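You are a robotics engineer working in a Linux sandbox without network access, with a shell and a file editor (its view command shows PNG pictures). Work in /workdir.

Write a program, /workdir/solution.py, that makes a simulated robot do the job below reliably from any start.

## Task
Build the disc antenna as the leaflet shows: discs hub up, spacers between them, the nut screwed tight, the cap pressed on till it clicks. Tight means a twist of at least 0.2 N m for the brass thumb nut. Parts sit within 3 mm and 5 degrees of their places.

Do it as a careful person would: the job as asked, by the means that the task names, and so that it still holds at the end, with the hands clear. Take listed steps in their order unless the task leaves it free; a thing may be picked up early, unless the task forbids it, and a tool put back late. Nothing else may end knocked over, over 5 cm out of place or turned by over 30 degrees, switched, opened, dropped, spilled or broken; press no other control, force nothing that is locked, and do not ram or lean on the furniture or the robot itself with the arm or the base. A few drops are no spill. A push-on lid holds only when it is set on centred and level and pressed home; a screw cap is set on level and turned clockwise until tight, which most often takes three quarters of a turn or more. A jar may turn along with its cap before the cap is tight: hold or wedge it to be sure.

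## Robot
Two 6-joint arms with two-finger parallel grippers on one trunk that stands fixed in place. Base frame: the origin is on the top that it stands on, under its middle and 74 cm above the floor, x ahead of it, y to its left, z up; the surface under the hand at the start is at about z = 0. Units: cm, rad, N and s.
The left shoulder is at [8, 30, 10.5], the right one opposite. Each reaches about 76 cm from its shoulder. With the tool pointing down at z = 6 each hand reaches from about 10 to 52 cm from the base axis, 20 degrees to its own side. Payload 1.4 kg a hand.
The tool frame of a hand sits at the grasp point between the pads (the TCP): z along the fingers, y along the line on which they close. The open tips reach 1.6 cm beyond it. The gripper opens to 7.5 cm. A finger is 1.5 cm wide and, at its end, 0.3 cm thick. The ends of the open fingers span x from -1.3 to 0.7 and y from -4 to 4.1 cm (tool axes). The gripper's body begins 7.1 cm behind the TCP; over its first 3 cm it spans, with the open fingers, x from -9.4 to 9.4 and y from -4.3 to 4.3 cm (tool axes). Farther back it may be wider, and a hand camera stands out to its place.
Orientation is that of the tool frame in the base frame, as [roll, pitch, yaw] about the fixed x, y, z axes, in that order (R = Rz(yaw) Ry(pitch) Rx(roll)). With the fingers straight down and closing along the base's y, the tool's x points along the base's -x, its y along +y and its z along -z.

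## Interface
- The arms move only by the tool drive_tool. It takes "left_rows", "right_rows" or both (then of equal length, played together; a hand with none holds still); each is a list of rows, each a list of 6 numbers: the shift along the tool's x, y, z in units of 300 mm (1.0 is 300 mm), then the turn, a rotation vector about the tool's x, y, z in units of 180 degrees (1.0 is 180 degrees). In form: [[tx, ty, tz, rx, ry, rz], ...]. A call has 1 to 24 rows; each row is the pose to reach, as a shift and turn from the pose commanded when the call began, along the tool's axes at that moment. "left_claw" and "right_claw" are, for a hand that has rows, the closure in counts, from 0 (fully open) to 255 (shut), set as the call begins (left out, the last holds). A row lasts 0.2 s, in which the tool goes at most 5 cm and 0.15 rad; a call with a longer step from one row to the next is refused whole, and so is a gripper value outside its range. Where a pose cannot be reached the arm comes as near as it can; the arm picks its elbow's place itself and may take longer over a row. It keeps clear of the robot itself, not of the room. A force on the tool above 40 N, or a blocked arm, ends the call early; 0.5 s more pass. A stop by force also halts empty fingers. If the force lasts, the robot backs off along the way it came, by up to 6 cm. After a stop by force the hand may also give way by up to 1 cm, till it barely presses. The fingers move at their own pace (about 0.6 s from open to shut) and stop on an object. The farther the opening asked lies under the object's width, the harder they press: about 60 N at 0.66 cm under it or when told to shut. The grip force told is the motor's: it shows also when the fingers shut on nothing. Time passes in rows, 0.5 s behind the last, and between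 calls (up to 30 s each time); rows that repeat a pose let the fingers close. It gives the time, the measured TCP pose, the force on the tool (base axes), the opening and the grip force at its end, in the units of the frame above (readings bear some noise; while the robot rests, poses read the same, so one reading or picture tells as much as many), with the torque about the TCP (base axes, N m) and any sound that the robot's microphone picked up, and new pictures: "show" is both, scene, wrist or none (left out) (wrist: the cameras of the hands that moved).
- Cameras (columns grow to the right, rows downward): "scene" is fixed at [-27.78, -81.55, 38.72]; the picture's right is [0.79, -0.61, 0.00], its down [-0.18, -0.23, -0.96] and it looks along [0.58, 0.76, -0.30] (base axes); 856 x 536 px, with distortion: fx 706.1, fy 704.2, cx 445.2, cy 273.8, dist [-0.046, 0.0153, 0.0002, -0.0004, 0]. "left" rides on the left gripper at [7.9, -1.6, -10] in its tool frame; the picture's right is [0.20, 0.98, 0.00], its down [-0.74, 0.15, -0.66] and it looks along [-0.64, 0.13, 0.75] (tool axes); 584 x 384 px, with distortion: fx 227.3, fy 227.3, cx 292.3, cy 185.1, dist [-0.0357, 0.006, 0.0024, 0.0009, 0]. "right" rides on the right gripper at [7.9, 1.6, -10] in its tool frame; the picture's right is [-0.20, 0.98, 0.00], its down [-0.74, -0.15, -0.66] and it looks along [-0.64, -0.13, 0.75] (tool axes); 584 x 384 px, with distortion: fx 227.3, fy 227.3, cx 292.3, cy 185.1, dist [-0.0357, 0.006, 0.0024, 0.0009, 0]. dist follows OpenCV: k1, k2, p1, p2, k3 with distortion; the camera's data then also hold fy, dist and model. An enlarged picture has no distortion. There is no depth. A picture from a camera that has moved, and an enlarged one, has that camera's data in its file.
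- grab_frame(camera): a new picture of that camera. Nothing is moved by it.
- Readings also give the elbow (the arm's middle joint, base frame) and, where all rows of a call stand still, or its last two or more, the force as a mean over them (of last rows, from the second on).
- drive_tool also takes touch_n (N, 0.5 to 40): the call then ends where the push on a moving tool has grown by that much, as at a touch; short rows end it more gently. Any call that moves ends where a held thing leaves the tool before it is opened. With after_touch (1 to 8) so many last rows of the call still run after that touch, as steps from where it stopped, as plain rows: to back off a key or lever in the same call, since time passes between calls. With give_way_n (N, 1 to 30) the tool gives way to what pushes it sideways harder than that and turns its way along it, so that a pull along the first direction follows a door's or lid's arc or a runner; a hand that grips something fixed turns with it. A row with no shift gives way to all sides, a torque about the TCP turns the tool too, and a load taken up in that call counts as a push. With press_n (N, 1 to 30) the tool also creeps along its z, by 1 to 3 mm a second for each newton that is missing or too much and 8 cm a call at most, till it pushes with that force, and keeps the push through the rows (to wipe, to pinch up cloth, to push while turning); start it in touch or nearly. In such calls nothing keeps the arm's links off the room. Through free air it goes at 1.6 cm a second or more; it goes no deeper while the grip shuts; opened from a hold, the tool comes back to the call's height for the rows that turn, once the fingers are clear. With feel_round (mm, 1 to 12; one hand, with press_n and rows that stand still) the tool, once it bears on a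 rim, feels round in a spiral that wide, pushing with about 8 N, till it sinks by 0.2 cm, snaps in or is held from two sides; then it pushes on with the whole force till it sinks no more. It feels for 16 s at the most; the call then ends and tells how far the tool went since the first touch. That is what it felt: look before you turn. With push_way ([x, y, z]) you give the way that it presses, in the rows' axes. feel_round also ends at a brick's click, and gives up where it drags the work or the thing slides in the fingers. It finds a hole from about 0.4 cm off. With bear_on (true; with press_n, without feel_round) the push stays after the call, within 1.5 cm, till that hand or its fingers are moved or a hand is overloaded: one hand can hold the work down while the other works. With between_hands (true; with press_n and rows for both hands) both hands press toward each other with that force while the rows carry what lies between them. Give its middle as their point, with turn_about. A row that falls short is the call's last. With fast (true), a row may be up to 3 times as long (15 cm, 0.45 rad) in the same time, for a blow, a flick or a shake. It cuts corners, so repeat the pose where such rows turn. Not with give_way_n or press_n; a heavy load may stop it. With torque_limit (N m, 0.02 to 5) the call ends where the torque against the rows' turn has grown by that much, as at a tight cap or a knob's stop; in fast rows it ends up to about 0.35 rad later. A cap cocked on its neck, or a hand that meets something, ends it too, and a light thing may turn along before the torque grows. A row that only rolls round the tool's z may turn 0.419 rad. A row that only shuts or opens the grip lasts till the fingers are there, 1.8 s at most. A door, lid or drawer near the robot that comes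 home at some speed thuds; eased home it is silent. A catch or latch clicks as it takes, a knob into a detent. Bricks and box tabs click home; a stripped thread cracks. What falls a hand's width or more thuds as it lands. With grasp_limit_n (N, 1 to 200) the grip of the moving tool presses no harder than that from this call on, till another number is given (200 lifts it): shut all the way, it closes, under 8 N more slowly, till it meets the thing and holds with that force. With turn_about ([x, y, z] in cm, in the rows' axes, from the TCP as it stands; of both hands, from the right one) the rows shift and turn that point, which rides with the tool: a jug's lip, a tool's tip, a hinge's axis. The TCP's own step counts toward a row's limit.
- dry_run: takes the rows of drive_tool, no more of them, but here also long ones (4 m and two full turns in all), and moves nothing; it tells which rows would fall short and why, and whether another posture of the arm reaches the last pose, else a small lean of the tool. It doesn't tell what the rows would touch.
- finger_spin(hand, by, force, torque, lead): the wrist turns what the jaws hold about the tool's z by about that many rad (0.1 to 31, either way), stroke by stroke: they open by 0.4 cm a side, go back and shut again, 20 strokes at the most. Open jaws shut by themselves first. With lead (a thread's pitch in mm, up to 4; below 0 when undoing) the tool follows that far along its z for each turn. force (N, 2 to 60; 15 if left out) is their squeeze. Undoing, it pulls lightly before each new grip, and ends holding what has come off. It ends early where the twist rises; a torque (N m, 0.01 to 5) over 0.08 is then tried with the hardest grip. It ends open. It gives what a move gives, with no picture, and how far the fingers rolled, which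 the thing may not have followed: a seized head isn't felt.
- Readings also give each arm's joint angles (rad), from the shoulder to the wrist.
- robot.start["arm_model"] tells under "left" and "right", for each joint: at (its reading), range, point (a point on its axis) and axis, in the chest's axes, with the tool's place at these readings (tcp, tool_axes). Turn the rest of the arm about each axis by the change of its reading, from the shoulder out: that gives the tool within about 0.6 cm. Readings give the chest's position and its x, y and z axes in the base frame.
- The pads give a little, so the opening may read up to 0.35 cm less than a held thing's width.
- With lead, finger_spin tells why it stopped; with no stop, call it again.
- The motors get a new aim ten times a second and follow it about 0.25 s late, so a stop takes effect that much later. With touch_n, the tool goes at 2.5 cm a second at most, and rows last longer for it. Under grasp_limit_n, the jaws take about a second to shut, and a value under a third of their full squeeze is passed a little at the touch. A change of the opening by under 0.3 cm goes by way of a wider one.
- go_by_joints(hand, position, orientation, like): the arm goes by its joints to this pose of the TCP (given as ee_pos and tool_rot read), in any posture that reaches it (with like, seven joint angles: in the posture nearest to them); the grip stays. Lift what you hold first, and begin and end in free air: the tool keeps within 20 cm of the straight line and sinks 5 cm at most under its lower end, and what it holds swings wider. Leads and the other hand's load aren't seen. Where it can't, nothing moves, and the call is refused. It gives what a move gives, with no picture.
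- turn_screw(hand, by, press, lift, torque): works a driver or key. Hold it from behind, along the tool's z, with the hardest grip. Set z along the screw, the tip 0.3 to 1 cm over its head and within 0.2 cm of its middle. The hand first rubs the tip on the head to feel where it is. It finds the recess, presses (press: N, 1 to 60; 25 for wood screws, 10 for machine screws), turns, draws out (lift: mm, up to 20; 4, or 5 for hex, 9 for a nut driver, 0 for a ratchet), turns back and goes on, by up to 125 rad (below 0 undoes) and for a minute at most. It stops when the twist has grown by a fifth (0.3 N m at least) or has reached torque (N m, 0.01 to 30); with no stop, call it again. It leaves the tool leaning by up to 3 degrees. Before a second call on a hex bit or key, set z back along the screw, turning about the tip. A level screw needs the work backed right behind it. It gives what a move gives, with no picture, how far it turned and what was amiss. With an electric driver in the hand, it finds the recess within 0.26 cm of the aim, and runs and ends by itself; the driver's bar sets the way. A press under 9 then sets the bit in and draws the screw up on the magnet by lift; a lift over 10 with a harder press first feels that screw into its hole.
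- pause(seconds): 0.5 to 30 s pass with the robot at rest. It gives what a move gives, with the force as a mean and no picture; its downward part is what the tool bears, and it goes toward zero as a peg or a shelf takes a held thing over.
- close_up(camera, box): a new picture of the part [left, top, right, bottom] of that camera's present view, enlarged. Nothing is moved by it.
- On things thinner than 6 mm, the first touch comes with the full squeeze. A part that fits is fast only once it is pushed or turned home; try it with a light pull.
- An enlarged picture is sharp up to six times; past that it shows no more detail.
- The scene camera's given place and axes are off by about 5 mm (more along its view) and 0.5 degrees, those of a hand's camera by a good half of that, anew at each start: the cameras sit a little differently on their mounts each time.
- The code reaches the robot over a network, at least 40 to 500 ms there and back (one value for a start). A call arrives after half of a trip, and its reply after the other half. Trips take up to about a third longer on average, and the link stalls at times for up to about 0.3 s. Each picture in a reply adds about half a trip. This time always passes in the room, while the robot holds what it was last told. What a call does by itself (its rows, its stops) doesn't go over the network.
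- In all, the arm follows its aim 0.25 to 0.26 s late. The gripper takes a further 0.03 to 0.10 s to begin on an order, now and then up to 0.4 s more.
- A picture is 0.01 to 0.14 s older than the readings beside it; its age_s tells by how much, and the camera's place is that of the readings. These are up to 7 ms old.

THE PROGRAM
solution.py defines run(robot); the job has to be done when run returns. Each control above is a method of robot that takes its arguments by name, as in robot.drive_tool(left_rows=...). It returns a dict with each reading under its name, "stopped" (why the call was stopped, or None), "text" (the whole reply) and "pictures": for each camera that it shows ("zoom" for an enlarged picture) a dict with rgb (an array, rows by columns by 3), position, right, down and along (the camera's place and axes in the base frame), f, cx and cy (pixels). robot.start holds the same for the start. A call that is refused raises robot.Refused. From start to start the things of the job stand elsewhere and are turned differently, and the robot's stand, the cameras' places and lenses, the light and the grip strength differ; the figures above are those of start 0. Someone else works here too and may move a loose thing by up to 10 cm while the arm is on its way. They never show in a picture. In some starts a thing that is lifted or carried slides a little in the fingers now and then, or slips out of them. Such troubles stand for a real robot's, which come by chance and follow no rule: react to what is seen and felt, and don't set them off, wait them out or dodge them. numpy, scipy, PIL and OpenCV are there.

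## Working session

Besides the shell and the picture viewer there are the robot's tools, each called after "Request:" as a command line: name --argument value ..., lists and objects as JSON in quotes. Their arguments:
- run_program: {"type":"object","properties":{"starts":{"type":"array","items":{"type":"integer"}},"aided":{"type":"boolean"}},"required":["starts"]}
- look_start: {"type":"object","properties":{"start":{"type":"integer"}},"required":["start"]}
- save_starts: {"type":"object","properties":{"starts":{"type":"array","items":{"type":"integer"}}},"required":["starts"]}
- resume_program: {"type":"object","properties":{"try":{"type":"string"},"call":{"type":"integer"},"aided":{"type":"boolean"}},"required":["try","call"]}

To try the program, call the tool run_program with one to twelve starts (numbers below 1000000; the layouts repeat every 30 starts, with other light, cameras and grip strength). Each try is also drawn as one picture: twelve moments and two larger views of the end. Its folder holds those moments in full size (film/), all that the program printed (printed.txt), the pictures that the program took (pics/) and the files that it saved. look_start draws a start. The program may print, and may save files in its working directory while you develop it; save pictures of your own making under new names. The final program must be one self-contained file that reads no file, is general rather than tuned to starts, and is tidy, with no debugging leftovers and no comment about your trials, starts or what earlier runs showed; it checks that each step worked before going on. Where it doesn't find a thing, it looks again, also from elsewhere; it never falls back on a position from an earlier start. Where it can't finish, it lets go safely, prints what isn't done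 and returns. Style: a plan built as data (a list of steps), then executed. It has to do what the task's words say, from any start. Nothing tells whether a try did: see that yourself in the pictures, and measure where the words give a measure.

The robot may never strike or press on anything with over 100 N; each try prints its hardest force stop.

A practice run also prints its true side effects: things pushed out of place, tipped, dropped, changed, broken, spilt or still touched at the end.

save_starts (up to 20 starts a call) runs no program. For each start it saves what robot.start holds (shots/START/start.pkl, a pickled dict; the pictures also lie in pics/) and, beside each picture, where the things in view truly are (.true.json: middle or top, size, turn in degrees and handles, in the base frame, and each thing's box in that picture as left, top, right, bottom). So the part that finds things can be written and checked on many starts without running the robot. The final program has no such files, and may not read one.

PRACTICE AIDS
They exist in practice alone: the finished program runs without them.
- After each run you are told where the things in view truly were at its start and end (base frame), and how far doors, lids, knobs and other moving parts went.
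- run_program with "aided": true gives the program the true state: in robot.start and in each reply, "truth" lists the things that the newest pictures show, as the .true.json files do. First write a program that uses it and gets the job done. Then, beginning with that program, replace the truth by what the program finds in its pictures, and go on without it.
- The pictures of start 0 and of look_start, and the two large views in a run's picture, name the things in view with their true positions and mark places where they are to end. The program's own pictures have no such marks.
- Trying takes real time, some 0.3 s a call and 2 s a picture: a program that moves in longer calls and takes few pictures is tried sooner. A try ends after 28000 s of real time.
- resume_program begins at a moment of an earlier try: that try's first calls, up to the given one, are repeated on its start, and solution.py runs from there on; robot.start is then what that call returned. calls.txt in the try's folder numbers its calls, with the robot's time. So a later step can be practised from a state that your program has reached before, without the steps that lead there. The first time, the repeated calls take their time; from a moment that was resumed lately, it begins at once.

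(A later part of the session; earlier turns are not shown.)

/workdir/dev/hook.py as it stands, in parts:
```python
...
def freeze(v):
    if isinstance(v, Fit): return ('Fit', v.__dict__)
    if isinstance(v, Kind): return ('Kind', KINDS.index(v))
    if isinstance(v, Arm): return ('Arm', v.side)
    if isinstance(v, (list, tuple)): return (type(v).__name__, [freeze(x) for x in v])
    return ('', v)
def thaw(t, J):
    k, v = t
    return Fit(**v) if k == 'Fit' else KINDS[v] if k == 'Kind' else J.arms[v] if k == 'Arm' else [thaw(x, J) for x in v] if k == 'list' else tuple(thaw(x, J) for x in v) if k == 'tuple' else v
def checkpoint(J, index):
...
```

```bash
cd /workdir; sed -i "s/    if isinstance(v, (list, tuple)): return/    if isinstance(v, (list, tuple, set)): return/; s/ else tuple(thaw(x, J) for x in v) if k == 'tuple' else v/ else tuple(thaw(x, J) for x in v) if k == 'tuple' else {thaw(x, J) for x in v} if k == 'set' else v/" dev/hook.py
tail -12 runs/037_start66/notes.txt | cut -c1-170; echo; grep -v learn runs/037_start68/notes.txt | awk '/again red/,/again white/' | cut -c1-170 | head -50;  grep -v learn runs/037_start68/notes.txt | awk '/TRUTH black/,/drop brass/' | cut -c1-170 | head -30
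```

```text
#46       learn [ 0.11 -0.03 -0.18 -0.84 -0.62] chi 4.8
#48 rod ('score 16.1', array([-0.05,  0.09,  0.1 ]), array([-0.03, -0.01,  0.  ]))
#48       learn [ 0.1  -0.04 -0.1   0.01  0.02] chi 2.6
#50 rod ('score 17.8', array([-0.04,  0.17,  0.07]), array([0.05, 0.01, 0.  ]))
#50       learn [ 0.14 -0.09 -0.07 -0.03 -0.05] chi 6.1
#52 ===== drop red cap real 59 cpu 8
#56 sighting 0.35 [ 41.98 -42.38   0.4 ]
#57 inspect red cap score 0.85 [-0.26  0.36  0.43] [-2.25 -2.87] True
#57       learn [-0.43  2.25  2.87] chi 4.0
#57 azimuth 0 0.00 lean 32.00 [[-1.0, -3.9], [-0.6, -3.9], [-0.2, -3.9], [-0.1, -4.0], [0.1, -3.9], [0.3, -4.0]]
#59 inspect red cap score 0.08 [ 1.43 -1.72  0.55] [ 1.15 -2.09] True
#59 drop red cap: the red cap is no longer seen where it was

#63 ===== again red cap real 94 cpu 9
#65 sighting 0.61 [ 36.19 -27.01   0.4 ]
#66 askew 0.80 [ 0.61 -0.16  0.82] [-0.96  0.29  0.05] upright 0.52
#66 inspect red cap score 0.80 [ 0.61 -0.16  0.82] [-16.55 -54.77] False
#66 stand up 7.39 3.14 -14.00 False
#68 askew 0.90 [ 0.81 -0.52  0.76] [-0.95  0.31  0.04] upright 0.57
#68 inspect red cap score 0.90 [ 0.81 -0.52  0.76] [-17.68 -54.45] False
#68 stand up 7.52 3.14 -14.00 False
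#70 inspect red cap score 0.89 [-0.04 -0.13  0.05] [-17.95 -54.36] False
#73 inspect red cap score 0.80 [0.04 0.08 0.01] [-17.75 -54.44] False
#76 down [ 0.02 -0.01  0.52  0.5  -0.28 -0.18]
#76 again red cap: the fingers do not get down beside the red cap
#82 sighting 0.58 [ 36.19 -27.01   0.4 ]
#83 askew 0.84 [ 0.6  -0.16  0.8 ] [-0.95  0.3   0.05] upright 0.62
#83 inspect red cap score 0.84 [ 0.6  -0.16  0.8 ] [-17.   -54.63] False
#83 stand up 7.45 3.14 -14.00 False
#85 askew 0.90 [ 0.74 -0.51  0.81] [-0.95  0.31  0.04] upright 0.55
#85 inspect red cap score 0.90 [ 0.74 -0.51  0.81] [-17.75 -54.43] False
#85 stand up 7.53 3.14 -14.00 False
#87 inspect red cap score 0.90 [ 0.06 -0.17  0.03] [-18.01 -54.35] False
#90 inspect red cap score 0.81 [-0.01 -0.04 -0.05] [-18.07 -54.33] False
#93 down [ 0.01  0.06  0.52  0.44 -0.09 -0.22]
#93 again red cap: the fingers do not get down beside the red cap
#93 red cap False
#94 TRUTH red cap [([37.3, -27.1, 1.1], 90)]
#94 ===== drop white spacer real 145 cpu 17
#100 sighting 0.06 [ 17.63 -19.01   0.4 ]
#101 inspect white spacer score 0.88 [ 0.   -0.07 -0.14] [1.15 0.68] True
#101 azimuth 50 1.59 lean 32.00 [[-0.9, -1.0], [-0.9, -1.0], [-0.9, -1.0], [-0.9, -1.0], [-0.9, -1.1]]
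#102 !! ['heard: thud']
#103 inspect white spacer score 0.15 [-0.84  0.69 -1.49] [-1.87 -0.47] True
#103 drop white spacer: the white spacer is no longer seen where it was
#105   go via 1 room 0.0
#109 sighting 0.11 [ 21.56 -24.9    0.4 ]
#110 askew 0.86 [-0.02  0.04 -0.08] [-0.01 -0.    1.  ] upright 0.86
#110 inspect white spacer score 0.86 [-0.02  0.04 -0.08] [ 0.12 -0.29] True
#110 azimuth -50 0.25 lean 32.00 []
#112 inspect white spacer score 0.83 [ 0.19 -0.38 -0.06] [-1.25 -0.09] True
#115 inspect white spacer score 0.76 [0.01 0.04 0.05] [-1.15 -0.04] True
#118 down [ 0.05 -0.03 -0.01 -0.1  -0.23 -0.32]
#119 gripped 1.29 49.90
#122 held score 0.77 [ 0.58 -0.05  1.76] [-0.05 -0.04  0.  ] [ 0.51 -0.24 -0.32] 1.29
#128 TRUTH white spacer [([17.8, -13.1, 1.0], 0), ([30.6, -18.9, 1.1], 90)]
#129 ===== again white spacer real 220 cpu 23
#244 TRUTH black spacer [([18.2, -24.9, 1.4], 0), ([24.4, -12.9, 1.4], 0), ([26.9, -12.6, 1.1], 90)]
#245 ===== again black spacer real 440 cpu 37
#283 again black spacer: no black spacer is in sight and in reach
#323 again black spacer: no black spacer is in sight and in reach
#323 black spacer False
#324 TRUTH black spacer [([18.2, -24.9, 1.4], 0), ([24.4, -12.9, 1.4], 0), ([26.9, -12.6, 1.1], 90)]
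#324 ===== drop brass thumb nut real 575 cpu 50
```

```bash
cd /workdir; grep -v learn runs/037_start61/notes.txt | awk '/TRUTH red/,/drop gold/' | cut -c1-170 | head -100;  grep -v learn runs/037_start61/notes.txt | awk '/TRUTH black/,/drop brass/' | cut -c1-170 | head -24
```

```text
#65 TRUTH red cap [([39.5, -34.9, 1.1], 90)]
#65 ===== again red cap real 101 cpu 9
#69 sighting 0.30 [ 39.51 -35.07   0.4 ]
#70 askew 0.88 [0.64 0.39 0.58] [-0.8  -0.6   0.03] upright 0.42
#70 inspect red cap score 0.88 [0.64 0.39 0.58] [ 34.41 -45.77] False
#70 stand up 5.11 3.14 -14.00 False
#72 askew 0.86 [0.27 0.57 0.55] [-0.79 -0.61  0.04] upright 0.58
#72 inspect red cap score 0.86 [0.27 0.57 0.55] [ 34.77 -45.47] False
#72 stand up 5.12 3.14 -14.00 False
#74 inspect red cap score 0.87 [ 0.04 -0.02  0.08] [ 34.87 -45.4 ] False
#77 inspect red cap score 0.83 [ 0.03 -0.03 -0.02] [ 34.92 -45.38] False
#80 down [ 0.01 -0.02 -0.02  0.01 -0.   -0.04]
#81 gripped 1.23 53.70
#94 sighting 0.34 [ 39.14 -34.95   0.4 ]
#95 askew 0.88 [0.18 0.66 0.51] [ 0.   -1.    0.02] upright 0.55
#95 inspect red cap score 0.88 [0.18 0.66 0.51] [57.28  0.28] False
#95 stand up -2.09 0 -24.00 True
#97 askew 0.85 [-0.22  0.73  0.66] [ 0.03 -1.    0.04] upright 0.48
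#97 inspect red cap score 0.85 [-0.22  0.73  0.66] [57.2   1.97] False
#97 stand up -2.09 0 -24.00 True
#99 inspect red cap score 0.82 [-0.03 -0.03  0.08] [57.24  2.02] False
#102 inspect red cap score 0.86 [ 0.05 -0.04 -0.04] [57.22  1.63] False
#105 down [ 0.02 -0.08 -0.    0.05  0.04 -0.08]
#106 gripped 1.26 54.30
#120 sighting 0.12 [ 39.02 -35.82   0.4 ]
#121 askew 0.80 [-0.27  0.21  0.37] [-0.04  0.02  1.  ] upright 0.79
#121 inspect red cap score 0.79 [-0.25  0.2   0.32] [-1.2  -1.98] True
#121 azimuth 0 0.00 lean 32.00 [[3.9, -0.8], [3.9, -0.4], [3.9, -0.1], [3.9, 0.3], [3.9, 0.7], [4.0, -0.2]]
#123 inspect red cap score 0.86 [ 0.11 -0.23  0.12] [-1.34 -2.43] True
#126 inspect red cap score 0.76 [ 0.13  0.16 -0.08] [-0.56 -1.54] True
#129 down [ 0.06 -0.03 -0.04 -0.01 -0.12 -0.18]
#130 gripped 1.22 53.70
#133 held score 0.90 [ 0.71 -0.02  2.06] [-0.03 -0.04  0.12] [ 0.26 -1.01 -0.16] 1.22
#133 OK HELD red cap [ 0.74 -0.02  2.01] [-0.52  0.01 -0.86]
#141 red cap True
#142 TRUTH red cap [([39.0, -35.4, 1.2], 0)]
#142 ===== drop white spacer real 261 cpu 23
#144 sighting 0.15 [ 22.67 -22.55   0.4 ]
#145 inspect white spacer score 0.84 [ 0.04  0.05 -0.05] [ 0.46 -0.49] True
#145 azimuth 40 0.20 lean 32.00 []
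#145   go via 1 room -0.1
#147 inspect white spacer score 0.85 [0.17 0.16 0.11] [ 1.18 -0.36] True
#150 inspect white spacer score 0.78 [ 0.   -0.04  0.13] [ 0.95 -0.15] True
#153 down [ 0.05 -0.03  0.    0.05 -0.14  0.2 ]
#154 gripped 1.30 53.60
#157 held score 0.69 [ 0.64 -0.02  1.74] [ 0.08 -0.08 -0.06] [-0.55  0.79  0.35] 1.30
#157   go via 1 room -0.1
#163 TRUTH white spacer [([28.0, -20.5, 1.0], 180), ([22.8, -29.5, 1.0], 0)]
#164 ===== again white spacer real 305 cpu 25
#166 sighting 0.40 [ 27.88 -20.32   0.4 ]
#167 askew 0.69 [ 0.11 -0.06 -0.29] [-0.01 -0.01  1.  ] upright 0.69
#167 inspect white spacer score 0.69 [ 0.11 -0.06 -0.3 ] [ 0.5 -0.8] True
#167 azimuth 60 2.14 lean 32.00 [[-3.1, 2.1], [-3.0, 2.2], [-2.6, 2.2], [-2.5, 2.1], [-2.4, 2.1], [-2.3, 2.2]]
#169 inspect white spacer score 0.69 [ 0.09 -1.38  0.8 ] [1.15 0.58] True
#172 inspect white spacer score 0.67 [-0.04 -0.23  0.79] [0.76 0.15] True
#175 down [0.06 0.   0.01 0.08 0.11 0.05]
#176 gripped 1.32 54.20
#179 held score 0.45 [ 0.74 -0.01  1.7 ] [ 0.15 -0.06 -0.11] [-0.4   1.61  0.26] 1.32
#180 held score 0.48 [ 0.74 -0.    1.71] [ 0.15 -0.06 -0.1 ] [-0.55  1.6   0.35] 1.32
#180 again white spacer: the white spacer is not seen upright in the fingers
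#184 held score 0.51 [ 0.7  -0.01  1.77] [ 0.11 -0.07 -0.04] [-0.24  0.16  0.15] 1.32
#185 held score 0.53 [ 0.7  -0.01  1.76] [ 0.12 -0.06 -0.04] [-0.29  0.22  0.18] 1.32
#195 sighting 0.32 [ 28.13 -20.69   0.4 ]
#196 askew 0.71 [ 0.16  0.03 -0.43] [-0.02 -0.01  1.  ] upright 0.70
#196 inspect white spacer score 0.70 [ 0.69  0.34 -1.22] [ 2.97 -4.01] True
#202 sighting 0.29 [ 28.13 -20.81   0.4 ]
#203 askew 0.72 [ 0.2   0.08 -0.41] [-0.02 -0.    1.  ] upright 0.68
#203 inspect white spacer score 0.68 [ 0.8   0.44 -1.29] [ 3.14 -4.14] True
#211 sighting 0.90 [ 28.1 -20.8   0.4]
#212 askew 0.86 [ 0.23 -1.09 -0.5 ] [-0.16 -0.17  0.97] upright 0.77
#212 inspect white spacer score 0.86 [ 0.23 -1.09 -0.5 ] [ 9.67 -9.27] False
#212 azimuth -100 8.91 lean 32.00 [[-1.8, 2.2], [-1.6, 2.3], [-1.5, 2.4], [-1.2, 2.3], [-1.1, 2.4], [-0.8, 2.3]]
#214 inspect white spacer score 0.81 [0.16 1.66 0.48] [ 0.07 -0.51] False
#217 inspect white spacer score 0.76 [-0.23 -0.27 -0.29] [-1.63 -0.23] False
#219 !! ['right OOR: row 1 (row 1: joint 6 at its end (1 is at the shoulder)']
#219 again white spacer: the right arm did not get there: out of reach
#219 white spacer False
#220 TRUTH white spacer [([28.0, -20.4, 1.0], 180), ([22.8, -29.5, 1.0], 0)]
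#220 ===== drop gold disc real 426 cpu 37
#285 TRUTH black spacer [([33.1, -33.2, 1.1], 90), ([21.9, -27.1, 1.1], 90), ([29.4, -29.5, 1.4], 0)]
#286 ===== again black spacer real 535 cpu 44
#324 again black spacer: no black spacer is in sight and in reach
#364 again black spacer: no black spacer is in sight and in reach
#364 black spacer False
#365 TRUTH black spacer [([33.1, -33.2, 1.1], 90), ([21.9, -27.1, 1.1], 90), ([29.4, -29.5, 1.4], 0)]
#365 ===== drop brass thumb nut real 684 cpu 57
```

```bash
cd /workdir && ls && wc -l src/*.py && cat mk.sh
```

```text
dev
mk.sh
pics
runs
shots
solution.py
src
start0
  356 src/a_geom.py
  288 src/b_shapes.py
  282 src/c_arm.py
  798 src/d_job.py
 1724 total
#!/bin/bash
# mk.sh [dev tail files...]; with none, the final program
cd /workdir
if [ $# = 0 ]; then cat src/*.py | grep -v '# DEBUG$' > solution.py; else cat src/*.py "$@" > solution.py; fi
python -m pyflakes solution.py 2>/dev/null; python -m py_compile solution.py && rm -rf __pycache__
```

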